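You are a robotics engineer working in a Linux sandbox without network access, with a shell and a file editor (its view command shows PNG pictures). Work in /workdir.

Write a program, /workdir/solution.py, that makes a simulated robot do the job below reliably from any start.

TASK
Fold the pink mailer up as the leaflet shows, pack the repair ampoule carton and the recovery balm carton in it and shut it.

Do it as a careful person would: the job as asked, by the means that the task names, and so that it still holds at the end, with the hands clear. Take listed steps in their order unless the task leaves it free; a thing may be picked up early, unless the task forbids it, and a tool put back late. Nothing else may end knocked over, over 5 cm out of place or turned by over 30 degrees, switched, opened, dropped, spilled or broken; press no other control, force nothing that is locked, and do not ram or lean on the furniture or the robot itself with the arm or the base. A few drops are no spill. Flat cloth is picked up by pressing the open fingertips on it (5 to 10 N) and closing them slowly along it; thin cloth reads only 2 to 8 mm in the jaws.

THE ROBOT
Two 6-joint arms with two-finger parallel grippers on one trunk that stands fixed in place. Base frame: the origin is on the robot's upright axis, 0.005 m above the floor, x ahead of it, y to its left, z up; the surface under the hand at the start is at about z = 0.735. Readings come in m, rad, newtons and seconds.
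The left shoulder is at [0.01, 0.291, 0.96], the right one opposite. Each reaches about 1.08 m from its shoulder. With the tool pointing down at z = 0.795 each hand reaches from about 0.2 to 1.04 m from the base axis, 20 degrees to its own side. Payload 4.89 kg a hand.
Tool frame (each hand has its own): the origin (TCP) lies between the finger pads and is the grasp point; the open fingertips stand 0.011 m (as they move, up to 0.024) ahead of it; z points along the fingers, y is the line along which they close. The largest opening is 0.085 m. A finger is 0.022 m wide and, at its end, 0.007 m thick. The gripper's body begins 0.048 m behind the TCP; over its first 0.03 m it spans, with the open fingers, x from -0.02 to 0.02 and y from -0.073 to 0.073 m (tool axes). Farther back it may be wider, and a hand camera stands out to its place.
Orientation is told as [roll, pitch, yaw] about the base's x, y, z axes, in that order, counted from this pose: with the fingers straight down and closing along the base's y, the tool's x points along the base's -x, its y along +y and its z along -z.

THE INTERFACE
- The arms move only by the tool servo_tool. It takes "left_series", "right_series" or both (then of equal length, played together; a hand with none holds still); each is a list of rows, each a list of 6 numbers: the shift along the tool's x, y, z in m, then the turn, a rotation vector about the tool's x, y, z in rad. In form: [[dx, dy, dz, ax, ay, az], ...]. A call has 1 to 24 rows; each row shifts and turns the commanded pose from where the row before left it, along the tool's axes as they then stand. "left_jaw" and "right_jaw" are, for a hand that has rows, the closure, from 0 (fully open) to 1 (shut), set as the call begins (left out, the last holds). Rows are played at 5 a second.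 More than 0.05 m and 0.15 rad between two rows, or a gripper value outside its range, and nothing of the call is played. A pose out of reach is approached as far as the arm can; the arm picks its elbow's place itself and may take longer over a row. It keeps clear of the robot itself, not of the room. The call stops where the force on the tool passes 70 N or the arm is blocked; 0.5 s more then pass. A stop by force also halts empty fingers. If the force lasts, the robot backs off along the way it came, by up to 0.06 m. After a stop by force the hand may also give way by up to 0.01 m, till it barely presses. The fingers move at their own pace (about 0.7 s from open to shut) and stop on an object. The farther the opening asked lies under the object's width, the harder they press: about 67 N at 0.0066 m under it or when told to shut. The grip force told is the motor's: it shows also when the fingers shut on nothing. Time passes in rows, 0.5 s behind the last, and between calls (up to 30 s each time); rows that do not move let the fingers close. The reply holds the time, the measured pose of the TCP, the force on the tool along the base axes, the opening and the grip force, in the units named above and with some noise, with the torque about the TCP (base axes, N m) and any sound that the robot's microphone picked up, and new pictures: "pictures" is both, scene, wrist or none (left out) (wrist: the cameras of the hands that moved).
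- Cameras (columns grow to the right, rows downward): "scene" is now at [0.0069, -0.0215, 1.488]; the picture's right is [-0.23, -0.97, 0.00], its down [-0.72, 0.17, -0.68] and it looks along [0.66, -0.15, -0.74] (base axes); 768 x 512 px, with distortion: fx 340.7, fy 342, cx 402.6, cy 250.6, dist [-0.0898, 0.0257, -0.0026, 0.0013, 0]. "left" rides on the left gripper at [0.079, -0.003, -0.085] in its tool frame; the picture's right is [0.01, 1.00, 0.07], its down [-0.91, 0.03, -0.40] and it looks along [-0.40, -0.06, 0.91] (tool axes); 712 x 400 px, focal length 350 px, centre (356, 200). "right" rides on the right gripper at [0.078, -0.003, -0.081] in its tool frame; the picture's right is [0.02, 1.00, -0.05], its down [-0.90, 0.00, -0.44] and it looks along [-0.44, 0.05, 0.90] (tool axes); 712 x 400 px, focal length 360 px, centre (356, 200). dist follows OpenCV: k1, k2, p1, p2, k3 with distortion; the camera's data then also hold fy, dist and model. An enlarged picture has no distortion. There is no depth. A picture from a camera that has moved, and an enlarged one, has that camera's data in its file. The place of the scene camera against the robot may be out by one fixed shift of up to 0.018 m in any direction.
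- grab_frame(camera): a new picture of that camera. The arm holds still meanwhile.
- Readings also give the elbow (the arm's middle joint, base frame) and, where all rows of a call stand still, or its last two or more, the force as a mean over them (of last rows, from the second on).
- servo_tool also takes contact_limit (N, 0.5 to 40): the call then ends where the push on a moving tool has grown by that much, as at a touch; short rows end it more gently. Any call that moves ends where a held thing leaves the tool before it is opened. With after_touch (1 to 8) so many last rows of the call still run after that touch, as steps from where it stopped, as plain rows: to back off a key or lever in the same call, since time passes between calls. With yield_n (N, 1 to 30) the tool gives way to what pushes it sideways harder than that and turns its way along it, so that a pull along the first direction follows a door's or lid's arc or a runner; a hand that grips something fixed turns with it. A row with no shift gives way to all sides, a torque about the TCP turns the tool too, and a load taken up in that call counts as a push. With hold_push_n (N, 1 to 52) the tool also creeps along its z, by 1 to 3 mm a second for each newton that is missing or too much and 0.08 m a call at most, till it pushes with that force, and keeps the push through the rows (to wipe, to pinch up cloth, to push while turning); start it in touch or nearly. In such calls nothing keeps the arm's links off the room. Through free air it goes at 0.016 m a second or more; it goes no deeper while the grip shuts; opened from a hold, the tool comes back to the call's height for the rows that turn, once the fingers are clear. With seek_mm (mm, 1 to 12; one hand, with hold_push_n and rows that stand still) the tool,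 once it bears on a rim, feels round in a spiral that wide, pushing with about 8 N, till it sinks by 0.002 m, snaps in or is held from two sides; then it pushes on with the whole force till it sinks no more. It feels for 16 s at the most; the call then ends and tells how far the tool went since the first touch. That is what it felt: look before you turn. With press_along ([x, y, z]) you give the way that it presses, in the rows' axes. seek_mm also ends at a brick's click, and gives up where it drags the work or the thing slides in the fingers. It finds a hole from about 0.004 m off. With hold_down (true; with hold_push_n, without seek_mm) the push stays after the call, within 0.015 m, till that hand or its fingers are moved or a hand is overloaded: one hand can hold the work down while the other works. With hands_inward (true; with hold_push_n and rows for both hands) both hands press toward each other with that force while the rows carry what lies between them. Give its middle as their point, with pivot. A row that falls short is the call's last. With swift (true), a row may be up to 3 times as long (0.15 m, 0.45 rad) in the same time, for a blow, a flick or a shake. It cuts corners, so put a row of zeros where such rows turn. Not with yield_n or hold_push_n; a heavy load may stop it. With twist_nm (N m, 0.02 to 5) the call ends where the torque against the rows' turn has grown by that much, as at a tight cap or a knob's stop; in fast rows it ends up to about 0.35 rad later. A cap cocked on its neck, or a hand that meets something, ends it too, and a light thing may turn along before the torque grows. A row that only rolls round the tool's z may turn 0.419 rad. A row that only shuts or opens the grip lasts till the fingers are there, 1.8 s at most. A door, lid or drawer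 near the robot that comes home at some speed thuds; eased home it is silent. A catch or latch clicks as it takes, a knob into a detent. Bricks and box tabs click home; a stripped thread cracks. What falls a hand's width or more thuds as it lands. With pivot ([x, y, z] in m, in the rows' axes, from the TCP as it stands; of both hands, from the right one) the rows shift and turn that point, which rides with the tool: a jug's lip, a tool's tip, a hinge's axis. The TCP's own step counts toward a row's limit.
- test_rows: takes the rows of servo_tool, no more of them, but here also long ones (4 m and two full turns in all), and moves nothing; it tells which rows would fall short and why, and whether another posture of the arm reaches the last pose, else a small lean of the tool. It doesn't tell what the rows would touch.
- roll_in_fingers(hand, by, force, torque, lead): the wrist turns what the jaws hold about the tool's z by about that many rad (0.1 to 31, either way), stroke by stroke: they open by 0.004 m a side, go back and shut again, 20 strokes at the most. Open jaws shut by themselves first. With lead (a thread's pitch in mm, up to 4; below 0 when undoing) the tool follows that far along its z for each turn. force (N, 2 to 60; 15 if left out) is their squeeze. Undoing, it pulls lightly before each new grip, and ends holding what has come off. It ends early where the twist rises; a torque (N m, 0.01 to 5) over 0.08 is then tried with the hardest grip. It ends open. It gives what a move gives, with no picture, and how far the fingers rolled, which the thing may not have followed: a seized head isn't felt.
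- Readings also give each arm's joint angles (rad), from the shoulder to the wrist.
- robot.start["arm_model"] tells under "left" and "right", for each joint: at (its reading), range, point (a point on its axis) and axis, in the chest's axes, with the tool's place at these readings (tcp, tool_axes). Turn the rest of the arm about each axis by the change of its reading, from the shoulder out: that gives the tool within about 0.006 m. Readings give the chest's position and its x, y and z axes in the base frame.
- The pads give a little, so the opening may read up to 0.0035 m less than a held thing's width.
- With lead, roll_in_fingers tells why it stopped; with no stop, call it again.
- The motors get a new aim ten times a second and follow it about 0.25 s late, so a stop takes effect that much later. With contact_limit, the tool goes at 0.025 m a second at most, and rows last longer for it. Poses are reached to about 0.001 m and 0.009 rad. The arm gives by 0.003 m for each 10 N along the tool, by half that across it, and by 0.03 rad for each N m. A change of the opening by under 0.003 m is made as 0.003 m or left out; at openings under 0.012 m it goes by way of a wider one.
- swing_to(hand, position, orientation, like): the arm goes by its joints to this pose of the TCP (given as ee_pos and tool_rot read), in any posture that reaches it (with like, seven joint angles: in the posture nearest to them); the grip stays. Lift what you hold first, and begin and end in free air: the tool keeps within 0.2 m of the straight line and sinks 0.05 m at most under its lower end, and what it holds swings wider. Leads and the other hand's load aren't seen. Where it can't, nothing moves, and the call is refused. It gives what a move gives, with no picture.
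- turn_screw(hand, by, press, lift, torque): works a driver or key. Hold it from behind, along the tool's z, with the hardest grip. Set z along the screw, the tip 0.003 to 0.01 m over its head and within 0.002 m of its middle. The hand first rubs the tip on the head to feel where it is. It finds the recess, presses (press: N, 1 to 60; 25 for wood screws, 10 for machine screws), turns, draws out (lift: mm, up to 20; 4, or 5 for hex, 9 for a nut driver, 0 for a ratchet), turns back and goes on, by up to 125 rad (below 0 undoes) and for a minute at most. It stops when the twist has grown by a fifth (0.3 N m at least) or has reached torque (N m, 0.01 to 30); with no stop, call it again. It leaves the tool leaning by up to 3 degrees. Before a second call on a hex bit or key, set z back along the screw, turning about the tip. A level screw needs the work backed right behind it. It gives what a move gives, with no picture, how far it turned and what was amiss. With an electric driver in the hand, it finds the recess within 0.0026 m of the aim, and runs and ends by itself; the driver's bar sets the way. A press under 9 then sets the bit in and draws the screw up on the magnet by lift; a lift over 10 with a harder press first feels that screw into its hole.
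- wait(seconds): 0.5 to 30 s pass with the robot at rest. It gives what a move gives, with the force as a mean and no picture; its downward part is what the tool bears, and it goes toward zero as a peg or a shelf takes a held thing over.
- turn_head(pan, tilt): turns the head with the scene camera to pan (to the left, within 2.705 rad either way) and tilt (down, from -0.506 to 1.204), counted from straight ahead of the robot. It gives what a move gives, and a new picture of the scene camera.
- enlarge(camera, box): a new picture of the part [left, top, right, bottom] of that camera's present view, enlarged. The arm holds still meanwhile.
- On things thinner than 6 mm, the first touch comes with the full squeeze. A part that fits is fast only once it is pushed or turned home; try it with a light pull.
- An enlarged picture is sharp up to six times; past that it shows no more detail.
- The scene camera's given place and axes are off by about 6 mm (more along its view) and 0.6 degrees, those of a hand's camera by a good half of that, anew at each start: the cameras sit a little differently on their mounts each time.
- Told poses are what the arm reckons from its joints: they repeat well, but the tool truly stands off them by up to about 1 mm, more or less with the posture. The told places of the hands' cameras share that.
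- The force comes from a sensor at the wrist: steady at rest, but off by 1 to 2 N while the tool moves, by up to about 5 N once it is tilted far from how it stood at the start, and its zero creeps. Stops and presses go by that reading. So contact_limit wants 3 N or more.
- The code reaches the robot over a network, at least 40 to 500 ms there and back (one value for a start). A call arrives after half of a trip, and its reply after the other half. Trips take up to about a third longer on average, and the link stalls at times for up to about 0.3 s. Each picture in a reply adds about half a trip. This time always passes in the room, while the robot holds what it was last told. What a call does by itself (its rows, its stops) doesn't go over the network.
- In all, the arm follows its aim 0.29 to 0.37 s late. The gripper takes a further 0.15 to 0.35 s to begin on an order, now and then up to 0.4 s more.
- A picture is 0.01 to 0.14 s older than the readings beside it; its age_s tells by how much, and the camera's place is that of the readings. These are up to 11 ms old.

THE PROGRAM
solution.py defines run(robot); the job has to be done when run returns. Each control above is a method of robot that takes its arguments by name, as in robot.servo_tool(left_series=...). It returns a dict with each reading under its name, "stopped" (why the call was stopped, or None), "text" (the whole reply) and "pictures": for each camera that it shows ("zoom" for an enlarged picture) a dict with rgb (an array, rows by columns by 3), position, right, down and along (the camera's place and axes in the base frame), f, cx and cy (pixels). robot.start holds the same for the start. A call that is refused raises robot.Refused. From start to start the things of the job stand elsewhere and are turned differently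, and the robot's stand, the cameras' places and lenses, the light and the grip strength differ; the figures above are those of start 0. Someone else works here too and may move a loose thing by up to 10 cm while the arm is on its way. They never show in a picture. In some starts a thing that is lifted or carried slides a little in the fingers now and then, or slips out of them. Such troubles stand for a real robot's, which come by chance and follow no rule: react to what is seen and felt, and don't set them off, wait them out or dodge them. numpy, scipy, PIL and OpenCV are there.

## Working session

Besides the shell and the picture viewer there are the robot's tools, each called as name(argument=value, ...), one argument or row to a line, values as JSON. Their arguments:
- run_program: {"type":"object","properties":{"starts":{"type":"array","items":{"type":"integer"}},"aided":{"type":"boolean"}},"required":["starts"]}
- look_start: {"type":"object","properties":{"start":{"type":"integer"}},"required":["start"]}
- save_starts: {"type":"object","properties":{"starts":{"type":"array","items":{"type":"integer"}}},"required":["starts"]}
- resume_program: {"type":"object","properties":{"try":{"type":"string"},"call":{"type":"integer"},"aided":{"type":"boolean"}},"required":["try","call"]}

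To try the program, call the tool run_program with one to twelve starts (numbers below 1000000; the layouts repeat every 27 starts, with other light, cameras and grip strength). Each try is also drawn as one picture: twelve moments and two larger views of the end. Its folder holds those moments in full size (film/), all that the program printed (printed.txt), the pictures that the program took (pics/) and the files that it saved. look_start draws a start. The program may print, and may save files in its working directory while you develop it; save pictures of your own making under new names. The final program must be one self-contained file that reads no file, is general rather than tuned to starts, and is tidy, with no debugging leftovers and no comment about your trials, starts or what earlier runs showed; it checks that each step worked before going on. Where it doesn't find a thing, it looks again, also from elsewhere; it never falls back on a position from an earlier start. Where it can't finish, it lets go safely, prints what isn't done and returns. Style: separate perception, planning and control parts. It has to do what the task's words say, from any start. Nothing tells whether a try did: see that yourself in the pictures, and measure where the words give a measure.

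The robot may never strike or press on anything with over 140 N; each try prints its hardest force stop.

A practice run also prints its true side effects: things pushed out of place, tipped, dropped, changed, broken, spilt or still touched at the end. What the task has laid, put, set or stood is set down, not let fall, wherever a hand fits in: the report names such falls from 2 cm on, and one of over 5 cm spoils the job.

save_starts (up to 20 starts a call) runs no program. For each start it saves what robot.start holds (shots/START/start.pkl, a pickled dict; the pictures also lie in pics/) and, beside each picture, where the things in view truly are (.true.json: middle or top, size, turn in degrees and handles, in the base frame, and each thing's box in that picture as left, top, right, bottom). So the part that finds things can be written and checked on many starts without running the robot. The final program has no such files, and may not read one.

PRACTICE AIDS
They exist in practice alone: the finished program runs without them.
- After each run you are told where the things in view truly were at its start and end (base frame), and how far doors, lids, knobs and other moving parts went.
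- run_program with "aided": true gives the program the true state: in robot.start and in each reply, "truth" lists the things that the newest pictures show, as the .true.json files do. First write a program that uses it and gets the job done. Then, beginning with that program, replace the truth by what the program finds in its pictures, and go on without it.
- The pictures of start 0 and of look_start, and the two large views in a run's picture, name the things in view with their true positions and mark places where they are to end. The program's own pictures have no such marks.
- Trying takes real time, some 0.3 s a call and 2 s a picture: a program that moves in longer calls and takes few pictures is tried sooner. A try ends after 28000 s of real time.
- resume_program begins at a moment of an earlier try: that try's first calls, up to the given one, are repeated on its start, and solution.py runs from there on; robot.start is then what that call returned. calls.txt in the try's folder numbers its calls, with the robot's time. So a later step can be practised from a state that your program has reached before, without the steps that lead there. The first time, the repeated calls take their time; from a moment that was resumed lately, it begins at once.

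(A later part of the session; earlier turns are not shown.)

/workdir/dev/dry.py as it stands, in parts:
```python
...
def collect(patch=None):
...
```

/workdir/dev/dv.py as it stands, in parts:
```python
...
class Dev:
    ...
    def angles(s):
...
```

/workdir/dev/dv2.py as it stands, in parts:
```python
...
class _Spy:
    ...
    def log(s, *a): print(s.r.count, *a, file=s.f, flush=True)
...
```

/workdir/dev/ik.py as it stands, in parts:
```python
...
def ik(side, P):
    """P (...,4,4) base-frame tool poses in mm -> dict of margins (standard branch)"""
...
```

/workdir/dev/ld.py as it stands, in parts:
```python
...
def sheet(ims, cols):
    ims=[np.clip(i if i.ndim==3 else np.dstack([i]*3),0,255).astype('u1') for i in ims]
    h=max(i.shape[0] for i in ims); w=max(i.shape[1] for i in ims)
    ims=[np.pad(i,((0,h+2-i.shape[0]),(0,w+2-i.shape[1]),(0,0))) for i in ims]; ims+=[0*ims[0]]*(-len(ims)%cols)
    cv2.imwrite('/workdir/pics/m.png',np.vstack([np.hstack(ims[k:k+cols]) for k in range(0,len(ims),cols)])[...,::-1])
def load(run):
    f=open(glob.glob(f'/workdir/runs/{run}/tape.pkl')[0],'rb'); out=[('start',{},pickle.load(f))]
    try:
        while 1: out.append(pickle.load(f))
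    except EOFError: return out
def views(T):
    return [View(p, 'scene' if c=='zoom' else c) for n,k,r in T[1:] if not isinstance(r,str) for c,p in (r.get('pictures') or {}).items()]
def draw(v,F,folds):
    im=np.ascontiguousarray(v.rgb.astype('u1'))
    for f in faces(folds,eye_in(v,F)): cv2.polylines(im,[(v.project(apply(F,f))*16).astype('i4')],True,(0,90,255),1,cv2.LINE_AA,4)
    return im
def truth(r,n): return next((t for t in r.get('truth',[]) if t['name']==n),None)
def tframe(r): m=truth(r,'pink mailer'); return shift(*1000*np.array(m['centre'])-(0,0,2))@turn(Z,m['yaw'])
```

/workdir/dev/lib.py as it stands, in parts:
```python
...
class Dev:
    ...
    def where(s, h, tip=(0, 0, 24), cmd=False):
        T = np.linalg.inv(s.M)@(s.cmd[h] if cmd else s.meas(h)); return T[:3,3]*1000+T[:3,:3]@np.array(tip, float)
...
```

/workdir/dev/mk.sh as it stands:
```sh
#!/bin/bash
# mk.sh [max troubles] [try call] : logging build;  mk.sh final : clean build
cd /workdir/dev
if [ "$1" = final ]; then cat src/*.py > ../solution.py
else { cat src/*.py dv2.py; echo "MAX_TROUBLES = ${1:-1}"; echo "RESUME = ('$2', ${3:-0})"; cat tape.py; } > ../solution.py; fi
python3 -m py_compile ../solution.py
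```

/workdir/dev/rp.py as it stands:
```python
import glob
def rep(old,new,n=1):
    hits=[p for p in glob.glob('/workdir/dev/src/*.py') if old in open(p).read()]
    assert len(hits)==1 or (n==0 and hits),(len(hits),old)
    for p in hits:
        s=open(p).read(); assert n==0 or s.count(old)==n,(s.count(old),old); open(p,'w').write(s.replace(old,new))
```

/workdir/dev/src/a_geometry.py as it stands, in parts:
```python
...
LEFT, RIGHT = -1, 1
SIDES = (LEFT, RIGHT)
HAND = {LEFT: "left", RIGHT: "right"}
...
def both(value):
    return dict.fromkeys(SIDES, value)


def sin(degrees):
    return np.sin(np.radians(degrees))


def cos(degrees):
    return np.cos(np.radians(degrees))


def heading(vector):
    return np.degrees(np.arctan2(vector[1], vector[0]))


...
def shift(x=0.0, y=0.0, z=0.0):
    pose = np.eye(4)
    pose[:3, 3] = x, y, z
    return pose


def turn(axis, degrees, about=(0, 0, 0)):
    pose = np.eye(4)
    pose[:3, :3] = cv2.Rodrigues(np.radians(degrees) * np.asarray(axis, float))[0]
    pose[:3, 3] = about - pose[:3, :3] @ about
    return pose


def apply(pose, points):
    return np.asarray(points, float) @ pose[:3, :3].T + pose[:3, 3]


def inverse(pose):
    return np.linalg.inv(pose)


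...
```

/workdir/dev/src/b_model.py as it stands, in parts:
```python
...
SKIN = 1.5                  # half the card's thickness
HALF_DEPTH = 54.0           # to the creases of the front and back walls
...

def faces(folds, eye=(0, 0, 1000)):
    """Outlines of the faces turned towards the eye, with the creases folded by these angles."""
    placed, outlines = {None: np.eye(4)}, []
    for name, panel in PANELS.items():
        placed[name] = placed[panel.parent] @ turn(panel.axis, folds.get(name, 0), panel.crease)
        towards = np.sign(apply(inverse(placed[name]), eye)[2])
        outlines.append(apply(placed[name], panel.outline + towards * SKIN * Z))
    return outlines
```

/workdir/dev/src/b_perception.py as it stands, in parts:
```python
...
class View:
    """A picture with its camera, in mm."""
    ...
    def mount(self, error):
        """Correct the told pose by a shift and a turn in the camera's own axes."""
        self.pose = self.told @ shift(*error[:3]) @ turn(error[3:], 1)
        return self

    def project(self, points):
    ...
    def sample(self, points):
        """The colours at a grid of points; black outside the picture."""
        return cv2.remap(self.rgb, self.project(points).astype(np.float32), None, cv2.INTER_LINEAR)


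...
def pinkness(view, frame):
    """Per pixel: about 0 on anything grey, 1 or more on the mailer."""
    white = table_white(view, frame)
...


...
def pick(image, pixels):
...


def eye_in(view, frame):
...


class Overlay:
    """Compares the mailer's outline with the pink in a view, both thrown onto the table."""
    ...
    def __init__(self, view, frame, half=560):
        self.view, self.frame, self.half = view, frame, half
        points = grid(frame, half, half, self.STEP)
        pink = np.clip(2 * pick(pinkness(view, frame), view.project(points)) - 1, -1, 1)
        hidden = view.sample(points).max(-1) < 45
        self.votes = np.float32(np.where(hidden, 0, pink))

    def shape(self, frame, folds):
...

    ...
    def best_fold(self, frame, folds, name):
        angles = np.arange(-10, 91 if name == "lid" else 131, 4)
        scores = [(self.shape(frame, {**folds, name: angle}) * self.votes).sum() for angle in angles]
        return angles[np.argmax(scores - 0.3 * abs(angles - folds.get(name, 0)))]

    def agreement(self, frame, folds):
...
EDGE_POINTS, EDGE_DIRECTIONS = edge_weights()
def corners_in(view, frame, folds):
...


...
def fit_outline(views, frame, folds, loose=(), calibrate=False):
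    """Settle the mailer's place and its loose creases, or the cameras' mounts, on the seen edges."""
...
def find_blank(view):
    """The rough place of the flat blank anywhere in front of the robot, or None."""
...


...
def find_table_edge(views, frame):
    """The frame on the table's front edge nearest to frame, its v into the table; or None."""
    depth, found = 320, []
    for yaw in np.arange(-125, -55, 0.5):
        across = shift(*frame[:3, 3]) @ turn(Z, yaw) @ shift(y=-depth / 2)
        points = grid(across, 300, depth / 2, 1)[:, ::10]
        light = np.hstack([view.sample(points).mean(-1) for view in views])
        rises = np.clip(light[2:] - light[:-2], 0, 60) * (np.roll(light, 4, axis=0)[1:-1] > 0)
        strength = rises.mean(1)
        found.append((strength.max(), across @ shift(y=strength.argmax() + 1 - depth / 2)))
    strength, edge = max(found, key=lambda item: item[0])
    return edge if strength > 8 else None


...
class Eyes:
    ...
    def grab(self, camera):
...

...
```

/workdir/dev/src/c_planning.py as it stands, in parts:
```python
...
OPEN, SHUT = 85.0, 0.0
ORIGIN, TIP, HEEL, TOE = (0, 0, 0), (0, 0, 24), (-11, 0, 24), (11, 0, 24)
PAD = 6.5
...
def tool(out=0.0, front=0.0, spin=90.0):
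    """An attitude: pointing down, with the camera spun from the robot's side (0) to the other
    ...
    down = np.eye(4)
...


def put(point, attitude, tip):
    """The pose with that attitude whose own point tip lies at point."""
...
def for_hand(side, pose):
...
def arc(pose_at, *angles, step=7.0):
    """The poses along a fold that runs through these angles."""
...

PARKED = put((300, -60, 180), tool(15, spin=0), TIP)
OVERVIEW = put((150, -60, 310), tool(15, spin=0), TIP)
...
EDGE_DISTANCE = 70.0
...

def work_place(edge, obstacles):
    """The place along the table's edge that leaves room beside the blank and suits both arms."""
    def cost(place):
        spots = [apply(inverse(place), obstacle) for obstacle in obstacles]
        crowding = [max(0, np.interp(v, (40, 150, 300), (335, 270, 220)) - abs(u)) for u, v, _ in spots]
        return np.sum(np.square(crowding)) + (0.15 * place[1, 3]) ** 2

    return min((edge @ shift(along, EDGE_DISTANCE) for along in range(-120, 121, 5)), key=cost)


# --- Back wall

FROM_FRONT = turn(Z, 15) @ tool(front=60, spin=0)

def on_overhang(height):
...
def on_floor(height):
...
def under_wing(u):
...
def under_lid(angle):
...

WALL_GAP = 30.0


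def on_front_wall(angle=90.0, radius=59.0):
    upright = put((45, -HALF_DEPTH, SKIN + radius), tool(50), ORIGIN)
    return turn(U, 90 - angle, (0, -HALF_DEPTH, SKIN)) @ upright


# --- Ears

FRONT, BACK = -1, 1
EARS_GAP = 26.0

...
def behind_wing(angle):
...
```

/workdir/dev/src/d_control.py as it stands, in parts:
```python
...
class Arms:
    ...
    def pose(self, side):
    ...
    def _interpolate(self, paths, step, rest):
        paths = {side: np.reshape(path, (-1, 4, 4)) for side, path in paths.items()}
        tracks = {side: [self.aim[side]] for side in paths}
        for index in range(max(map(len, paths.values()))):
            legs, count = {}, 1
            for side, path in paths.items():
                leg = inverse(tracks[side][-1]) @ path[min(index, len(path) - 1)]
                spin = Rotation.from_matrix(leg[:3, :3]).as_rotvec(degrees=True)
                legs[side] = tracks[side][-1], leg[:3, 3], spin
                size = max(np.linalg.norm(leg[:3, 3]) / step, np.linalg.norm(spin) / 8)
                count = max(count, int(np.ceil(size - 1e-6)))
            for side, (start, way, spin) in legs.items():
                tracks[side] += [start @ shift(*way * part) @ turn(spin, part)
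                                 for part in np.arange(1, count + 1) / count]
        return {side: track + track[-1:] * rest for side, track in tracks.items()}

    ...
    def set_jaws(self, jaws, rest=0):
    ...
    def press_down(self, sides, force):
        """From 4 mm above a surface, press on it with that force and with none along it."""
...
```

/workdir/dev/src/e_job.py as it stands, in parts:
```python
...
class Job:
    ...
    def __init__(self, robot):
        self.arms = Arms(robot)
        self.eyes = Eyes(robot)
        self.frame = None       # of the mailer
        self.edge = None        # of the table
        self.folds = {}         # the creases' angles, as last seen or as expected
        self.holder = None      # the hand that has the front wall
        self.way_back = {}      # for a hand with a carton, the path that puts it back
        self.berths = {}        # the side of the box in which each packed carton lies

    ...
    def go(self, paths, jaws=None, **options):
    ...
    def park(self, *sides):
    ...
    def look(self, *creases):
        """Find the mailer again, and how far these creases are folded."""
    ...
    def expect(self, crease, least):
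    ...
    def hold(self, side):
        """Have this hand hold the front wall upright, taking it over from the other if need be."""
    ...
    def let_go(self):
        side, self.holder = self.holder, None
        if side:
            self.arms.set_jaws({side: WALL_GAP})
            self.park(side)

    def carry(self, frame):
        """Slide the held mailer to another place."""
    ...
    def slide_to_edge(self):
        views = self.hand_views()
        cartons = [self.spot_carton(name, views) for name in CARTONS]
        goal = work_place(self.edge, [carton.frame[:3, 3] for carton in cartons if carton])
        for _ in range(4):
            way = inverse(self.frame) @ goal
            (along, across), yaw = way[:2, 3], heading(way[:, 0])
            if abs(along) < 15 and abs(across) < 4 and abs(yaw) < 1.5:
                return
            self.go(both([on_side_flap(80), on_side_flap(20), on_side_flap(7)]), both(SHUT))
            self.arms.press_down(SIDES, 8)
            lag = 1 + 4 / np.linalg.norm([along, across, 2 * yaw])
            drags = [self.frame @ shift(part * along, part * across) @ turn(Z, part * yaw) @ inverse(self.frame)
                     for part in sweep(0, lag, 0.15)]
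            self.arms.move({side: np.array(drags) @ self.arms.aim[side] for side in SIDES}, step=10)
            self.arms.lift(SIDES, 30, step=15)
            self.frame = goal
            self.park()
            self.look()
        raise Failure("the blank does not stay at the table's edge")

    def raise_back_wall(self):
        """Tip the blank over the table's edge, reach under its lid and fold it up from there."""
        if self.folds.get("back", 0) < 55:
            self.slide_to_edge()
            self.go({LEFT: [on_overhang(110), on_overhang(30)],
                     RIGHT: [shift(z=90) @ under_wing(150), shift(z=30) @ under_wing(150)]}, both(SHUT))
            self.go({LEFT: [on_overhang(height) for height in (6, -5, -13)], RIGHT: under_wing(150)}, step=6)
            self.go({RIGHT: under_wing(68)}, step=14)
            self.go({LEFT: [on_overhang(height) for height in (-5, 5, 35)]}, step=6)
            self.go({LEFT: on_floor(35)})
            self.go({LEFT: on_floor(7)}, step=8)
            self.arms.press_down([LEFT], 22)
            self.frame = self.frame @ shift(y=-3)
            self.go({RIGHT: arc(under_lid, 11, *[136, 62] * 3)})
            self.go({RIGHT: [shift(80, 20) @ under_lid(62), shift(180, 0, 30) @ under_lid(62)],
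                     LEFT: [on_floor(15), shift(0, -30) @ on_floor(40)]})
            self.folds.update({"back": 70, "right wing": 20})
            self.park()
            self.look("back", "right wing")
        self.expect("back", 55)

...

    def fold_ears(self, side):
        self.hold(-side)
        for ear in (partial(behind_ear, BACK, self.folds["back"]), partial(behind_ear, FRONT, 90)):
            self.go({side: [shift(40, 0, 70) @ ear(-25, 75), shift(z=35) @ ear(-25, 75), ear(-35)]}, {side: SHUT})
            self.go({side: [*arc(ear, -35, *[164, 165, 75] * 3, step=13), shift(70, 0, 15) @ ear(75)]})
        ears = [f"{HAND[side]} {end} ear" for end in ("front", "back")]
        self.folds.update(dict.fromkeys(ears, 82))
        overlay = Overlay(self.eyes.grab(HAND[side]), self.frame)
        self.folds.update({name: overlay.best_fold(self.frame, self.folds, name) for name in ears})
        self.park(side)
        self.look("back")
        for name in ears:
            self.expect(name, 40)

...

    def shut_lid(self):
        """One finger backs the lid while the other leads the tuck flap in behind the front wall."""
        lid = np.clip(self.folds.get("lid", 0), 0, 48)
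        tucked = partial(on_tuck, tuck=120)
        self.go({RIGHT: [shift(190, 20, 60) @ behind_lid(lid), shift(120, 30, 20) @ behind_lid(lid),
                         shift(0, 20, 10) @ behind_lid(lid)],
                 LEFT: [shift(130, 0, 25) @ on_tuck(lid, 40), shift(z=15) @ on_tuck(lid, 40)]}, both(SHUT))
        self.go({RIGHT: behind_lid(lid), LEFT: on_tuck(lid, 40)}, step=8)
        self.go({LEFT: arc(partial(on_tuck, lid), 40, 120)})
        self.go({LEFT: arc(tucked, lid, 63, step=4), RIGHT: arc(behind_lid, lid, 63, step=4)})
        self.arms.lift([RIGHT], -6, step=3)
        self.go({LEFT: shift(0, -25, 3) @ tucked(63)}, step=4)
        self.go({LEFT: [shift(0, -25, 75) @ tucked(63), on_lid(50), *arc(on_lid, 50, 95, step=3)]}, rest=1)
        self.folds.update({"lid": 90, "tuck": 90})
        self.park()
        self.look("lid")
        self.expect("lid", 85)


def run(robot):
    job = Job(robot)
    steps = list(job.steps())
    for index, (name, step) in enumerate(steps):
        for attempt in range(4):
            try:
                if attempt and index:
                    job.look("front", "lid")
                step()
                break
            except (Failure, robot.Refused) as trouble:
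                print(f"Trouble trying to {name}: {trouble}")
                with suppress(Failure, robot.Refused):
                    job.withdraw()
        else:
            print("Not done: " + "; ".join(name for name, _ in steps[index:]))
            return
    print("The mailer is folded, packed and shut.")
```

```bash
cd /workdir/dev && python3 - <<'E'
from rp import rep
rep('''PARKED = put(''','''SHOULDER = np.array([60.0, -420.0, 960.0])
HAND_LENGTH, WRIST_OFFSET, WRIST_LINK, LONGEST_STRETCH = 242.0, 134.0, 100.0, 805.0


def stretch(side, pose):
    """How far a pose in the base frame takes the forearm's end from the shoulder."""
    wrist = pose[:3, 3] - HAND_LENGTH * pose[:3, 2] - SHOULDER * (1, side, 1)
    azimuth = heading(wrist) - side * np.degrees(np.arcsin(min(1, WRIST_OFFSET / np.hypot(*wrist[:2]))))
    plane = np.array([(cos(azimuth), sin(azimuth), 0), Z])
    ahead, up = plane @ pose[:3, 2]
    return np.linalg.norm(plane @ wrist - WRIST_LINK * np.array([-up, ahead]) / np.hypot(ahead, up))


def within_reach(side, pose, spare=0.0):
    """The pose, leaned about the fingertips towards the robot as far as the arm needs it."""
    axis = np.cross(pose[:3, 2], (1, 0, 0))
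    for lean in range(40):
        leaned = turn(axis / np.linalg.norm(axis), lean, apply(pose, TIP)) @ pose
        if stretch(side, leaned) + spare < LONGEST_STRETCH:
            break
    return leaned


PARKED = put(''')
rep('''def work_place(edge, obstacles):
    """The place along the table's edge that leaves room beside the blank and suits both arms."""
    def cost(place):
        spots = [apply(inverse(place), obstacle) for obstacle in obstacles]
        crowding = [max(0, np.interp(v, (40, 150, 300), (335, 270, 220)) - abs(u)) for u, v, _ in spots]
        return np.sum(np.square(crowding)) + (0.15 * place[1, 3]) ** 2

    return min((edge @ shift(along, EDGE_DISTANCE) for along in range(-120, 121, 5)), key=cost)
''','''def work_place(edge, obstacles):
    """The place on the table's edge, and a later turn, that leave room for the hands and suit both arms."""
    def cost(choice):
        place = choice[0] @ turn(Z, choice[1])
        spots = [apply(inverse(place), obstacle) for obstacle in obstacles]
        crowding = [np.interp(v, (70, 150, 300), (345, 270, 220)) - abs(u) for u, v, _ in spots]
        straining = [stretch(side, place @ for_hand(side, farthest)) - LONGEST_STRETCH for side in SIDES]
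        return np.sum(np.square([*np.maximum(crowding + straining, 0), 0.08 * place[1, 3], 0.5 * choice[1]]))

    farthest = shift(70, 20) @ behind_wing(-25)
    places = [edge @ shift(along, EDGE_DISTANCE) for along in range(-150, 151, 10)]
    return min(((place, yaw) for place in places for yaw in range(-15, 16, 3)), key=cost)
''')
rep('''WALL_GAP = 30.0

''','''WALL_GAP = 30.0


def on_floor_from_side(height):
    return put((30, -10, height), tool(30, spin=0), (0, -PAD, TIP[2]))


def under_front_wall(angle):
    point = apply(turn(U, -angle, (0, -HALF_DEPTH, SKIN)), (30, -104, 0))
    return put(point, turn(Z, 15) @ tool(front=52, spin=0), HEEL)

''')
rep('''        goal = work_place(self.edge''','''        goal, self.swivel = work_place(self.edge''')
rep('''        self.folds = {}  ''','''        self.swivel = 0         # by which the mailer is to be turned once it is held
        self.folds = {}  ''')
a=open('src/e_job.py').read()
i=a.index("            self.go({LEFT: [on_overhang(110)"); j=a.index("    def fold_ears")
a=a[:i]+'''            lifter = self.nearer_hand()
            presser = -lifter
            self.go({presser: [on_overhang(110), on_overhang(30)],
                     lifter: [shift(z=90) @ under_wing(150), shift(z=30) @ under_wing(150)]}, both(SHUT))
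            self.go({presser: [on_overhang(height) for height in (6, -5, -13)], lifter: under_wing(150)}, step=6)
            self.go({lifter: under_wing(68)}, step=14)
            self.go({presser: [on_overhang(height) for height in (-5, 5, 35)]}, step=6)
            self.go({presser: on_floor(35)})
            self.go({presser: on_floor(7)}, step=8)
            self.arms.press_down([presser], 22)
            self.frame = self.frame @ shift(y=-3)
            self.go({lifter: arc(under_lid, 11, *[136, 62] * 3)})
            self.go({lifter: [shift(80, 20) @ under_lid(62), shift(180, 0, 30) @ under_lid(62)],
                     presser: [on_floor(15), shift(0, -30) @ on_floor(40)]})
            self.folds.update({"back": 66, HAND[lifter] + " wing": 20})
            self.park()
            self.look("back", HAND[lifter] + " wing")
        self.expect("back", 45)

    def nearer_hand(self):
        return min(SIDES, key=lambda side: stretch(side, self.frame @ for_hand(side, under_wing(150))))

    def raise_front_wall(self):
        """Push the overhanging wall up from below, then take hold of it and fold it past upright."""
        if self.folds.get("front", 0) < 35:
            presser = self.nearer_hand()
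            lifter, below = -presser, under_front_wall(-20)
            self.go({presser: [shift(100, 0, 0) @ on_floor_from_side(110), on_floor_from_side(30)]}, {presser: SHUT})
            self.go({presser: on_floor_from_side(7)}, step=8)
            self.arms.press_down([presser], 25)
            self.go({lifter: [shift(0, -28, 100) @ below, shift(0, -28) @ below, below]}, {lifter: SHUT})
            self.go({lifter: [*arc(under_front_wall, -20, 105, 40), shift(0, -50, 10) @ under_front_wall(40)]})
            self.go({presser: [on_floor_from_side(30), shift(100) @ on_floor_from_side(110)]})
            self.folds["front"] = 50
            self.park()
            self.look("front")
            self.expect("front", 35)
        self.hold(LEFT)
        self.go({LEFT: arc(on_front_wall, 90, 120, 90)})
        self.carry(self.frame @ shift(y=12) @ turn(Z, self.swivel))
        self.swivel = 0
        self.look("front")
        self.expect("front", 70)

'''+a[j:]
a=a.replace('''        if self.folds.get("back", 0) < 55:''','''        if self.folds.get("back", 0) < 45:''')
open('src/e_job.py','w').write(a)
rep('''        paths = {side: np.reshape(path, (-1, 4, 4)) for side, path in paths.items()}
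''','''        paths = {side: [within_reach(side, pose) for pose in np.reshape(path, (-1, 4, 4))]
                 for side, path in paths.items()}
''')
rep("depth, found = 320, []","depth, found = 280, []")
E
cat > dry2.py <<'E'
from dry import *
import ld
ld.within_reach0=ld.within_reach; ld.within_reach=lambda s,p,spare=0:p
recs={s:collect(lambda j:(setattr(j,'nearer_hand',lambda s=s:s),setattr(j,'carry',lambda f:None))) for s in SIDES}
R={}
for y in (-250,-120,0,120,200):
  for yaw in (-15,0,15):
    for dist in (510,590,660):
        F=place(yaw,dist,y,70); e=F@shift(y=-70)
        P,sw=work_place(e,[apply(F,(-330,90,0)),apply(F,(330,90,0))]); G=P@shift(y=10)@turn(Z,sw)
        s0=min(SIDES,key=lambda side: stretch(side,P@for_hand(side,under_wing(150)))); out={}
        for name,tr,moved,_ in recs[s0]:
            H=P if name.startswith(('raise back','raise front')) else G
            for s in moved:
                p=H@tr[s]; l=np.array([ld.within_reach0(s,x) for x in p]); lean=np.degrees(np.arccos(np.clip((l[:,:3,2]*p[:,:3,2]).sum(1),-1,1))).max()
                k=ik(s,l); q=k['q']; I=inverse(P)
                low=min(np.where(apply(I,k[p])[:,1]>-130,apply(I,k[p])[:,2],999).min() for p in ('wr1','wr2','W'))
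                for tag,b,v in (('lean',lean>6.5 and 'park' not in name,lean),('near',k['d'].min()<190,k['d'].min()),('q4',q[:,4].max()>4.7,q[:,4].max()),('q5',q[:,5].min()<.2,q[:,5].min()),('q6',abs(q[:,6]).max()>2.95,abs(q[:,6]).max()),('low',low<65,low)):
                    if b: out[name.split('/')[1][-12:]+HAND[s][0]+' '+tag]=round(float(v),2)
        if out: print(y,yaw,dist,'->',round(P[1,3]),sw,HAND[s0][0],' '.join(f'{k}={v:g}' for k,v in out.items()))
E
python3 dry2.py
```

```text
-250 15 510 -> -231 3 l _back_wall:9l low=61.04 back_wall:15l low=61.04 front_wall:8r near=189.52 front_wall:9r near=185.53 park:6r near=167.17 fold_ears:4l q6=2.96
-250 15 590 -> -250 -12 l _back_wall:9l low=61.15 back_wall:15l low=61.15 shut_lid:4r lean=7 shut_lid:4l lean=7 shut_lid:7l lean=7
-250 15 660 -> -231 -15 l _back_wall:9l lean=20 _back_wall:9l low=25.54 back_wall:15l lean=20 back_wall:15l low=25.54 nner_wall:17l lean=13 nner_wall:20l lean=11 nner_wall:25l lean=11 nner_wall:27l lean=12 nner_wall:30l lean=12 _lid_flaps:6l lean=19 _lid_flaps:7l lean=19 pinch_wing:3l lean=10 pinch_wing:7l lean=10 shut_lid:4r lean=15 shut_lid:4l lean=23 shut_lid:7r lean=9 shut_lid:7l lean=23 shut_lid:8l lean=22
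-120 0 510 -> -100 6 l front_wall:8r near=185.59 park:6r near=177.82
-120 15 510 -> -101 6 l park:6r near=186.22
-120 15 590 -> -130 -3 l shut_lid:4r lean=7
-120 15 660 -> -120 -12 l shut_lid:4r lean=9
0 15 660 -> -10 -6 l shut_lid:4r lean=11 shut_lid:7r lean=9
120 -15 510 -> 101 -6 r park:6l near=186.22
120 -15 660 -> 120 12 r shut_lid:4r lean=14 shut_lid:7r lean=14 shut_lid:9r lean=9
120 0 510 -> 100 -6 r front_wall:8l near=185.59 park:6l near=177.82
120 15 510 -> 101 -6 l hold:8l near=170.69
120 15 660 -> 101 -6 l shut_lid:4r lean=11 shut_lid:7r lean=11
200 -15 510 -> 181 -6 r front_wall:9l near=188.67 park:6l near=166.31 fold_ears:4r q6=2.97
200 -15 590 -> 200 9 r shut_lid:4r lean=8 shut_lid:7r lean=8
200 -15 660 -> 200 15 r _back_wall:9r low=52.8 back_wall:15r low=52.8 shut_lid:4r lean=33 shut_lid:7r lean=33 shut_lid:9r lean=27
200 0 510 -> 170 -9 l hold:8l near=169.33 hold:9l near=173.66
200 15 510 -> 171 -9 l hold:8l near=112.75 hold:9l near=148.77 hold:16l near=184.82
200 15 660 -> 171 -9 l shut_lid:4r lean=11 shut_lid:7r lean=11 shut_lid:9r lean=7
```

```bash
cd /workdir/dev && python3 - <<'E'
from rp import rep
rep('''        pink = np.clip(2 * pick(pinkness(view, frame), view.project(points)) - 1, -1, 1)
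        hidden = view.sample(points).max(-1) < 45
        self.votes = np.float32(np.where(hidden, 0, pink))
''','''        pink = np.float32(np.clip(pinkness(view, frame), 0, 1))
        hidden = view.sample(points).max(-1) < 45
        self.votes = np.float32(np.where(hidden, 0, 2 * pick(pink, view.project(points)) - 1))
        # A cut edge in front of other panels shows as a thin line without pink.
        scale = view.focal[0] / np.linalg.norm(eye_in(view, frame))
        seams = cv2.morphologyEx(pink, cv2.MORPH_BLACKHAT, np.ones((2 * int(3 * scale) + 1,) * 2))
        self.seams = cv2.GaussianBlur(seams, (0, 0), 1.5 * scale)
''')
rep('''        angles = np.arange(-10, 91 if name == "lid" else 131, 4)
        scores = [(self.shape(frame, {**folds, name: angle}) * self.votes).sum() for angle in angles]
        return angles[np.argmax(scores - 0.3 * abs(angles - folds.get(name, 0)))]
''','''        def score(angle):
            tried = {**folds, name: angle}
            edges = self.view.project(EDGE_POINTS @ corners_in(self.view, frame, tried))
            return ((self.shape(frame, tried) * self.votes).sum() + 20 * pick(self.seams, [edges]).sum()
                    - 0.3 * abs(angle - folds.get(name, 0)))

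        return max(range(-9, 91 if name == "lid" else 121, 3), key=score)
''')
rep('''        overlay = Overlay(self.eyes.grab(HAND[side]), self.frame)
        self.folds.update({name: overlay.best_fold(self.frame, self.folds, name) for name in ears})
        self.park(side)
        self.look("back")
''','''        self.park(side)
        self.look("back", *ears)
''')
rep('''        if self.folds.get("front", 0) < 35:
            presser = self.nearer_hand()
            lifter, below = -presser, under_front_wall(-20)
''','''        presser = self.nearer_hand()
        lifter, below = -presser, under_front_wall(-20)
        if self.folds.get("front", 0) < 35:
''')
rep('''        self.hold(LEFT)
        self.go({LEFT: arc(on_front_wall, 90, 120, 90)})
''','''        self.hold(lifter)
        self.go({lifter: arc(on_front_wall, 90, 120, 90)})
''')
a=open('src/e_job.py').read(); i=a.index("    def shut_lid"); j=a.index("def run(")
b=a[i:j].replace("RIGHT","backer").replace("LEFT","leader").replace('''        tucked = partial''','''        backer = self.nearer_hand()
        leader = -backer
        tucked = partial''')
open('src/e_job.py','w').write(a[:i]+b+a[j:])
E
cat >> dv2.py <<'E'
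_fm = find_mailer
def find_mailer(view, frame, folds, creases):
    with open('looks.pkl', 'ab') as f: _pk.dump((dict(vars(view), rgb=view.rgb.astype('u1')), frame, dict(folds), creases), f)
    return _fm(view, frame, folds, creases)
E
cat > lk.py <<'E'
from ld import *
NM={'front':'front wall','back':'back wall','lid':'lid','tuck':'tuck flap'}
for h in ('left','right'): NM.update({f'{h} front ear':f'{h} front ear',f'{h} back ear':f'{h} back ear',f'{h} wing':f'{h} lid wing',f'{h} outer':f'{h} outer wall',f'{h} top':f'{h} wall top',f'{h} inner':f'{h} inner wall'})
def zooms(run):
    T=load(run); vs=views(T[:14]); F=find_blank(vs[0]); F[2,3]=tframe(T[2][2])[2,3]-1
    m=fit_outline(vs[1:6],F,{},calibrate=True).mounts; A={}
    for i,(n,k,r) in enumerate(T):
        A.update({a:truth(r,'pink mailer '+b)['now'] for a,b in NM.items() if truth(r,'pink mailer '+b)})
        if truth(r,'pink mailer'): F=tframe(r)
        if n=='enlarge' and i>13: yield i,View(r['pictures']['zoom'],'scene').mount(m['scene']),F,dict(A)
E
python3 - <<'E'
from lk import *
import time
for i,v,F,A in zooms('036_start0'):
    if i not in (43,50,61,77,100,223,232): continue
    F=find_mailer(v,F,A,()).frame; o=Overlay(v,F); t=time.time()
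    print(i,' '.join(f"{n.replace('left ','l').replace('right ','r').replace(' ','')}:{A[n]:.0f}/{o.best_fold(F,{**A,n:0},n)}/{o.best_fold(F,{**A,n:85},n)}" for n in NM if n in A and not n.endswith(('top','inner'))), round(time.time()-t,1))
E
```

```text
43 front:1/3/3 back:66/66/66 lid:1/3/3 tuck:-0/6/6 lfrontear:1/0/0 lbackear:-1/-3/-3 lwing:0/-3/-3 louter:0/0/0 rfrontear:0/0/3 rbackear:-1/3/15 rwing:19/18/21 router:0/0/0 1.5
50 front:90/93/93 back:59/54/54 lid:-0/-3/-3 tuck:-0/3/3 lfrontear:1/0/84 lbackear:-1/90/90 lwing:0/-9/18 louter:0/0/0 rfrontear:0/3/99 rbackear:-1/-9/24 rwing:19/3/30 router:0/0/0 1.6
61 front:90/90/90 back:50/48/48 lid:-0/-3/-3 tuck:-0/0/0 lfrontear:1/0/81 lbackear:-1/90/90 lwing:0/-6/27 louter:0/0/0 rfrontear:83/81/81 rbackear:80/81/81 rwing:19/-6/27 router:0/0/0 1.6
77 front:89/90/90 back:52/48/48 lid:-0/-6/-6 tuck:-0/-3/-3 lfrontear:81/96/96 lbackear:81/81/81 lwing:0/12/15 louter:0/0/0 rfrontear:83/0/84 rbackear:80/84/87 rwing:19/-6/27 router:0/0/0 1.5
100 front:90/90/90 back:56/51/51 lid:-0/-6/-6 tuck:-0/0/9 lfrontear:85/3/84 lbackear:80/90/90 lwing:0/-3/21 louter:39/96/96 rfrontear:85/81/81 rbackear:80/78/78 rwing:19/27/30 router:42/42/42 1.6
223 front:89/93/93 back:90/93/93 lid:-0/6/6 tuck:58/63/63 lfrontear:90/93/93 lbackear:90/114/114 lwing:93/81/96 louter:90/93/93 rfrontear:90/72/72 rbackear:90/99/99 rwing:103/102/102 router:90/90/90 1.7
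232 front:89/90/90 back:91/90/90 lid:92/90/90 tuck:88/-6/-6 lfrontear:90/96/96 lbackear:90/102/102 lwing:93/90/90 louter:90/93/93 rfrontear:90/69/93 rbackear:90/93/93 rwing:103/72/72 router:90/93/93 1.7
```

```bash
cd /workdir/dev && python3 - <<'E'
from lk import *
ims=[]
for i,v,F,A in zooms('036_start0'):
    if i not in (50,100): continue
    F=find_mailer(v,F,A,()).frame; o=Overlay(v,F); c=np.s_[60:470,130:640]
    ims+=[v.rgb[c],draw(v,F,A)[c],o.seams[c]*600]
sheet(ims,3)
E
```

```text
(no output)
```

View /workdir/pics/m.png

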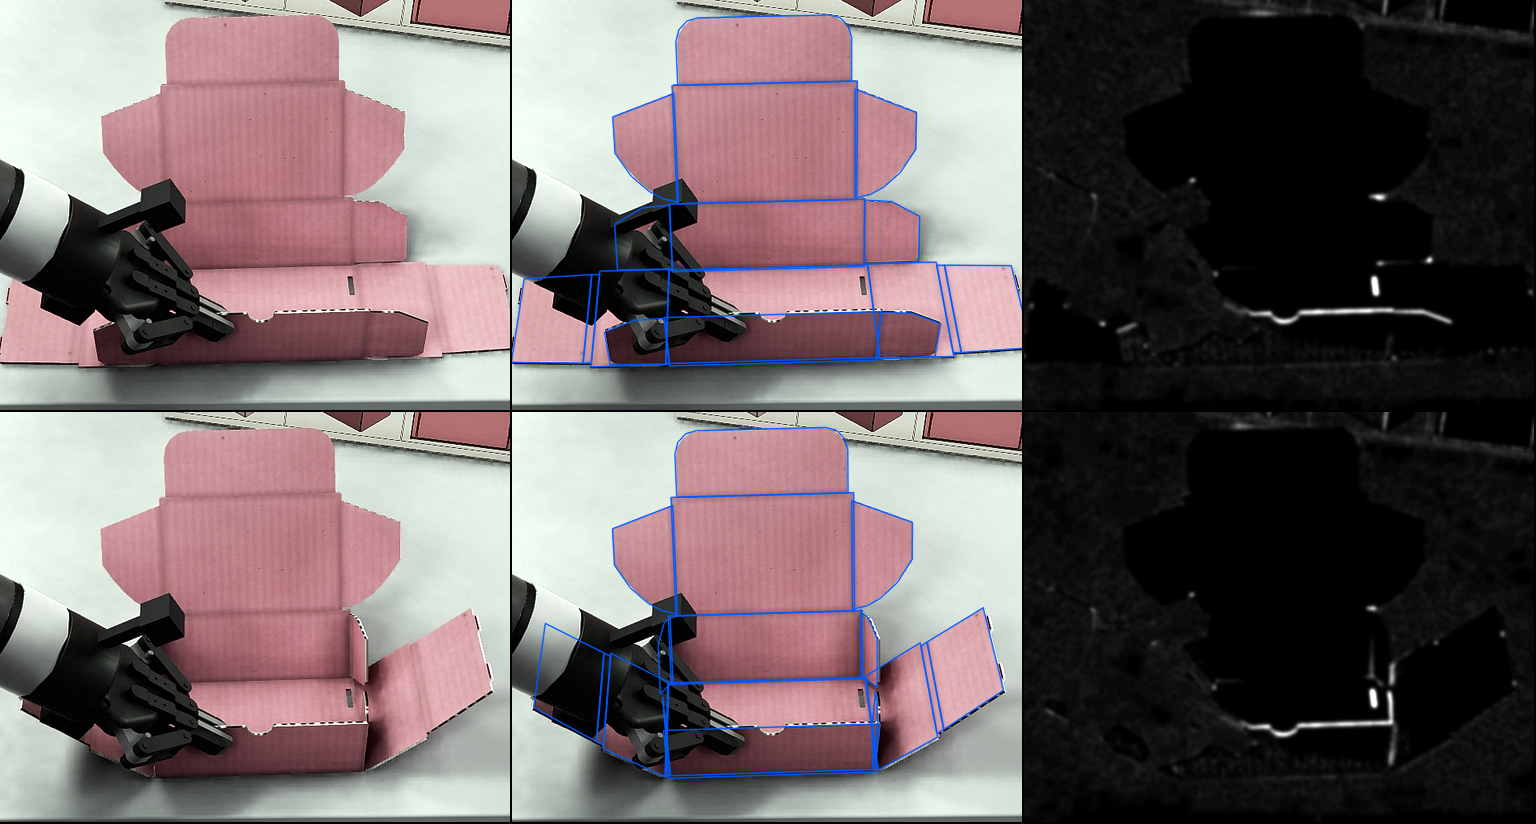

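```bash
cd /workdir/dev && python3 - <<'E'
from rp import rep
rep('''def faces(folds, eye=(0, 0, 1000)):
    """Outlines of the faces turned towards the eye, with the creases folded by these angles."""''','''def faces(folds, eye=None):
    """The panels' outlines with the creases folded by these angles: in mid card, or as an eye sees them."""''')
rep("towards = np.sign(","towards = 0 if eye is None else np.sign(")
rep('''            edges = self.view.project(EDGE_POINTS @ corners_in(self.view, frame, tried))
            return ((self.shape(frame, tried) * self.votes).sum() + 20 * pick(self.seams, [edges]).sum()
''','''            edges = [np.int32(16 * self.view.project(apply(frame, face))) for face in faces(tried)]
            lines = cv2.polylines(np.zeros_like(self.seams), edges, True, 1, int(3 * self.scale + 1), shift=4)
            return ((self.shape(frame, tried) * self.votes).sum() + 0.5 * (lines * self.seams).sum() / self.scale ** 2
''')
rep('''        scale = view.focal[0] / np.linalg.norm(eye_in(view, frame))
        seams = cv2.morphologyEx(pink, cv2.MORPH_BLACKHAT, np.ones((2 * int(3 * scale) + 1,) * 2))
        self.seams = cv2.GaussianBlur(seams, (0, 0), 1.5 * scale)
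''','''        self.scale = view.focal[0] / np.linalg.norm(eye_in(view, frame))
        seams = cv2.morphologyEx(pink, cv2.MORPH_BLACKHAT, np.ones((2 * int(3 * self.scale) + 1,) * 2))
        self.seams = np.maximum(seams - 0.15, 0)
''')
rep('''        if side:
            self.arms.set_jaws({side: WALL_GAP})
''','''        if side:
            self.arms.set_jaws({side: WALL_GAP})
''')
from lk import *
import time
for i,v,F,A in zooms('036_start0'):
    if i not in (43,50,61,77,100,223,232): continue
    F=find_mailer(v,F,A,()).frame; o=Overlay(v,F); t=time.time(); hid={50:'left',61:'left',100:'left',77:'right'}.get(i,'x')
    print(i,' '.join(f"{n.replace('left ','l').replace('right ','r').replace(' ','')}:{A[n]:.0f}/{o.best_fold(F,{**A,n:0},n)}/{o.best_fold(F,{**A,n:85},n)}" for n in NM if n in A and not n.endswith(('top','inner')) and not n.startswith(hid)), round(time.time()-t,1))
E
./mk.sh 0
```

```text
43 front:1/3/3 back:66/66/66 lid:1/3/3 tuck:-0/6/6 lfrontear:1/0/15 lbackear:-1/6/6 lwing:0/-3/-3 louter:0/0/0 rfrontear:0/-3/9 rbackear:-1/-6/15 rwing:19/18/21 router:0/0/0 2.6
50 front:90/90/90 back:59/54/54 lid:-0/-9/-9 tuck:-0/9/9 rfrontear:0/0/99 rbackear:-1/-9/24 rwing:19/3/30 router:0/0/0 1.7
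61 front:90/90/90 back:50/48/48 lid:-0/-3/-3 tuck:-0/-9/-9 rfrontear:83/0/84 rbackear:80/81/81 rwing:19/-6/27 router:0/0/0 1.6
77 front:89/90/90 back:52/48/48 lid:-0/-6/-6 tuck:-0/-6/-6 lfrontear:81/0/96 lbackear:81/81/81 lwing:0/12/15 louter:0/0/0 1.7
100 front:90/90/90 back:56/51/51 lid:-0/-6/-6 tuck:-0/9/9 rfrontear:85/27/99 rbackear:80/81/81 rwing:19/27/30 router:42/42/42 1.6
223 front:89/51/90 back:90/90/90 lid:-0/0/0 tuck:58/60/60 lfrontear:90/84/84 lbackear:90/81/84 lwing:93/93/93 louter:90/90/90 rfrontear:90/72/84 rbackear:90/75/84 rwing:103/105/105 router:90/90/90 2.6
232 front:89/99/99 back:91/93/93 lid:92/90/90 tuck:88/-6/84 lfrontear:90/84/84 lbackear:90/81/84 lwing:93/78/84 louter:90/90/90 rfrontear:90/75/84 rbackear:90/75/84 rwing:103/69/84 router:90/90/90 2.7
```

run_program(
  starts=[1,11],
  aided=true,
)

```text
start 1: the program ran to its end; ended at 95 s after 42 calls; force stops 0; side effects: care box hangs over the edge; picture: runs/038_start1/film.png
truly, at the start (base frame, m): pink mailer middle [0.778, 0.111, 0.744], turned -73.0 degrees; repair ampoule carton middle [0.782, 0.454, 0.752], turned -56.0 degrees; pink mailer inside top [0.782, 0.112, 0.745], turned -73.0 degrees; recovery balm carton middle [0.91, -0.185, 0.752], turned -84.0 degrees; pink mailer left front ear middle [0.666, 0.193, 0.744], turned to -0.0 degrees (shut 90.0, open 0.0); pink mailer left inner wall middle [0.724, 0.294, 0.744], turned to 0.0 degrees (shut 90.0, open 0.0); pink mailer left wall top middle [0.734, 0.262, 0.744], turned to 0.0 degrees (shut 90.0, open 0.0); pink mailer left outer wall middle [0.744, 0.228, 0.744], turned to -0.0 degrees (shut 90.0, open 0.0); pink mailer front wall middle [0.697, 0.086, 0.744], turned to 0.0 degrees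 (shut 90.0, open 0.0)
truly, at the end (base frame, m): pink mailer middle [0.654, 0.047, 0.744], turned -95.0 degrees; repair ampoule carton middle [0.782, 0.454, 0.752], turned -56.0 degrees; pink mailer inside top [0.658, 0.047, 0.745], turned -95.0 degrees; recovery balm carton middle [0.91, -0.185, 0.752], turned -84.0 degrees; pink mailer right inner wall middle [0.636, -0.144, 0.744], turned to -0.0 degrees (shut 90.0, open 0.0); pink mailer left inner wall middle [0.671, 0.238, 0.745], turned to 0.1 degrees (shut 90.0, open 0.0); pink mailer right wall top middle [0.639, -0.11, 0.744], turned to 0.1 degrees (shut 90.0, open 0.0); pink mailer left wall top middle [0.668, 0.204, 0.744], turned to 0.1 degrees (shut 90.0, open 0.0); pink mailer right back ear middle [0.727, -0.071, 0.744], turned to 0.0 degrees (shut 90.0, open 0.0); pink mailer left front ear middle [0.58, 0.165, 0.743], turned to 0.0 degrees (shut 90.0, open 0.0); pink mailer right outer wall middle [0.643, -0.075, 0.744], turned to 0.2 degrees (shut 90.0, open 0.0); pink mailer left outer wall middle [0.665, 0.169, 0.744], turned to 0.3 degrees (shut 90.0, open 0.0); pink mailer right lid wing middle [0.813, -0.071, 0.744], turned to 0.1 degrees (shut 90.0, open 0.0); pink mailer right front ear middle [0.56, -0.056, 0.742], turned to 0.7 degrees (shut 90.0, open 0.0); pink mailer left back ear middle [0.747, 0.15, 0.744], turned to 0.0 degrees (shut 90.0, open 0.0); pink mailer back wall middle [0.739, 0.039, 0.744], turned to -0.5 degrees (shut 90.0, open 0.0)
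truly, parts that move: pink mailer left front ear turns from 90 (shut) to 0 (open) degrees: -0 at the start, -0 to -0 on the way, 0 at the end; pink mailer left inner wall turns from 90 (shut) to 0 (open) degrees: 0 at the start, 0 to 0.1 on the way, 0.1 at the end; pink mailer left wall top turns from 90 (shut) to 0 (open) degrees: 0 at the start, 0 to 0.1 on the way, 0.1 at the end; pink mailer left outer wall turns from 90 (shut) to 0 (open) degrees: -0 at the start, -0 to 0.3 on the way, 0.3 at the end; pink mailer front wall turns from 90 (shut) to 0 (open) degrees: 0 at the start, -7.2 to 0 on the way, -1.6 at the end; pink mailer right wall top turns from 90 (shut) to 0 (open) degrees: 0 at the start, 0 to 0.2 on the way, 0.1 at the end; pink mailer right outer wall turns from 90 (shut) to 0 (open) degrees: -0 at the start, -0 to 0.2 on the way, 0.2 at the end; pink mailer right inner wall turns from 90 (shut) to 0 (open) degrees: 0 at the start, 0 to 0 on the way, -0 at the end
Trouble trying to raise the back wall: the back crease stands at 0 degrees
at call 42

start 11: the program ran to its end; ended at 126 s after 61 calls; force stops 0; side effects: care box is still touched; picture: runs/038_start11/film.png
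truly, at the start (base frame, m): pink mailer middle [0.668, 0.162, 0.75], turned -51.0 degrees; repair ampoule carton middle [0.653, 0.434, 0.758], turned -43.0 degrees; pink mailer inside top [0.671, 0.165, 0.752], turned -51.0 degrees; recovery balm carton middle [0.777, -0.161, 0.758], turned -92.0 degrees; pink mailer left inner wall middle [0.547, 0.311, 0.75], turned to 0.0 degrees (shut 90.0, open 0.0); pink mailer right front ear middle [0.673, 0.023, 0.75], turned to -0.0 degrees (shut 90.0, open 0.0); pink mailer left wall top middle [0.568, 0.284, 0.75], turned to 0.0 degrees (shut 90.0, open 0.0); pink mailer left outer wall middle [0.59, 0.257, 0.75], turned to -0.0 degrees (shut 90.0, open 0.0); pink mailer right inner wall middle [0.788, 0.014, 0.75], turned to 0.0 degrees (shut 90.0, open 0.0); pink mailer right wall top middle [0.767, 0.04, 0.75], turned to 0.0 degrees (shut 90.0, open 0.0); pink mailer left front ear middle [0.532, 0.196, 0.75], turned to -0.0 degrees (shut 90.0, open 0.0); pink mailer left back ear middle [0.663, 0.302, 0.75], turned to 0.0 degrees (shut 90.0, open 0.0); pink mailer right outer wall middle [0.745, 0.067, 0.75], turned to -0.0 degrees (shut 90.0, open 0.0); pink mailer front wall middle [0.601, 0.109, 0.75], turned to 0.0 degrees (shut 90.0, open 0.0); pink mailer left lid wing middle [0.734, 0.349, 0.75], turned to 0.0 degrees (shut 90.0, open 0.0); pink mailer back wall middle [0.734, 0.216, 0.75], turned to -0.0 degrees (shut 90.0, open 0.0)
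truly, at the end (base frame, m): pink mailer middle [0.582, 0.087, 0.75], turned -89.0 degrees; repair ampoule carton middle [0.653, 0.434, 0.758], turned -43.0 degrees; pink mailer inside top [0.586, 0.087, 0.752], turned -89.0 degrees; recovery balm carton middle [0.777, -0.161, 0.758], turned -92.0 degrees; pink mailer front wall middle [0.498, 0.085, 0.745], turned to -8.7 degrees (shut 90.0, open 0.0); pink mailer left outer wall middle [0.58, 0.21, 0.75], turned to 0.0 degrees (shut 90.0, open 0.0); pink mailer back wall middle [0.654, 0.088, 0.776], turned to 55.6 degrees (shut 90.0, open 0.0); pink mailer right front ear middle [0.501, -0.026, 0.746], turned to 1.2 degrees (shut 90.0, open 0.0); pink mailer left front ear middle [0.496, 0.197, 0.746], turned to 1.4 degrees (shut 90.0, open 0.0); pink mailer left back ear middle [0.651, 0.2, 0.775], turned to 0.0 degrees (shut 90.0, open 0.0); pink mailer left wall top middle [0.579, 0.244, 0.75], turned to 0.0 degrees (shut 90.0, open 0.0); pink mailer lid middle [0.701, 0.089, 0.846], turned to 0.8 degrees (shut 90.0, open 0.0); pink mailer left inner wall middle [0.579, 0.279, 0.75], turned to -0.0 degrees (shut 90.0, open 0.0); pink mailer left lid wing middle [0.692, 0.19, 0.851], turned to 22.6 degrees (shut 90.0, open 0.0); pink mailer right outer wall middle [0.585, -0.035, 0.75], turned to 0.3 degrees (shut 90.0, open 0.0); pink mailer right back ear middle [0.656, -0.023, 0.775], turned to 0.0 degrees (shut 90.0, open 0.0)
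truly, parts that move: pink mailer left inner wall turns from 90 (shut) to 0 (open) degrees: 0 at the start, 0 to 0 on the way, -0 at the end; pink mailer right front ear turns from 90 (shut) to 0 (open) degrees: -0 at the start, -0 to 1.3 on the way, 1.2 at the end; pink mailer left wall top turns from 90 (shut) to 0 (open) degrees: 0 at the start, 0 to 0.1 on the way, 0 at the end; pink mailer left outer wall turns from 90 (shut) to 0 (open) degrees: -0 at the start, -0.4 to 0.1 on the way, 0 at the end; pink mailer right inner wall turns from 90 (shut) to 0 (open) degrees: 0 at the start, 0 to 0 on the way, 0 at the end; pink mailer right wall top turns from 90 (shut) to 0 (open) degrees: 0 at the start, 0 to 0.1 on the way, 0.1 at the end; pink mailer left front ear turns from 90 (shut) to 0 (open) degrees: -0 at the start, -0 to 1.9 on the way, 1.4 at the end; pink mailer left back ear turns from 90 (shut) to 0 (open) degrees: 0 at the start, 0 to 0 on the way, 0 at the end
61 raise_front_wall right hand out of reach: row 10 (row 10: the arm would meet the robot's body; short by 0.004 m and 0.0 rad)
Trouble trying to raise the front wall: the right hand cannot reach its place
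at call 61
```

```bash
cd /workdir/dev; cat > sm.sh <<'E'
#!/bin/bash
for r in /workdir/runs/$1*; do echo == $r; grep -E "LOOK|TROUB|!" $r/log.txt | grep -v -E "survey:13|pack:.*changed" | cut -c1-150; done
E
chmod +x sm.sh; ./sm.sh 038
```

```text
== /workdir/runs/038_start1
26 LOOK   @0,0,1 y0.5
42 LOOK back:0 lwing:31  @1,1,1 y0.6
42 TROUBLE the back crease stands at 0 degrees
== /workdir/runs/038_start11
25 LOOK   @0,0,0 y0.1
34 LOOK   @0,0,0 y0.1
54 LOOK back:54 lwing:22  @0,0,0 y-0.0
61 e_front_wall:8 l-1,-3,25 w0 r1,0,1 w0  @0,1,0 y-0.0 !right hand out of reach: row 10 (row 10: the arm would meet the robot's body; short by 0.004 m
61 TROUBLE the right hand cannot reach its place
```

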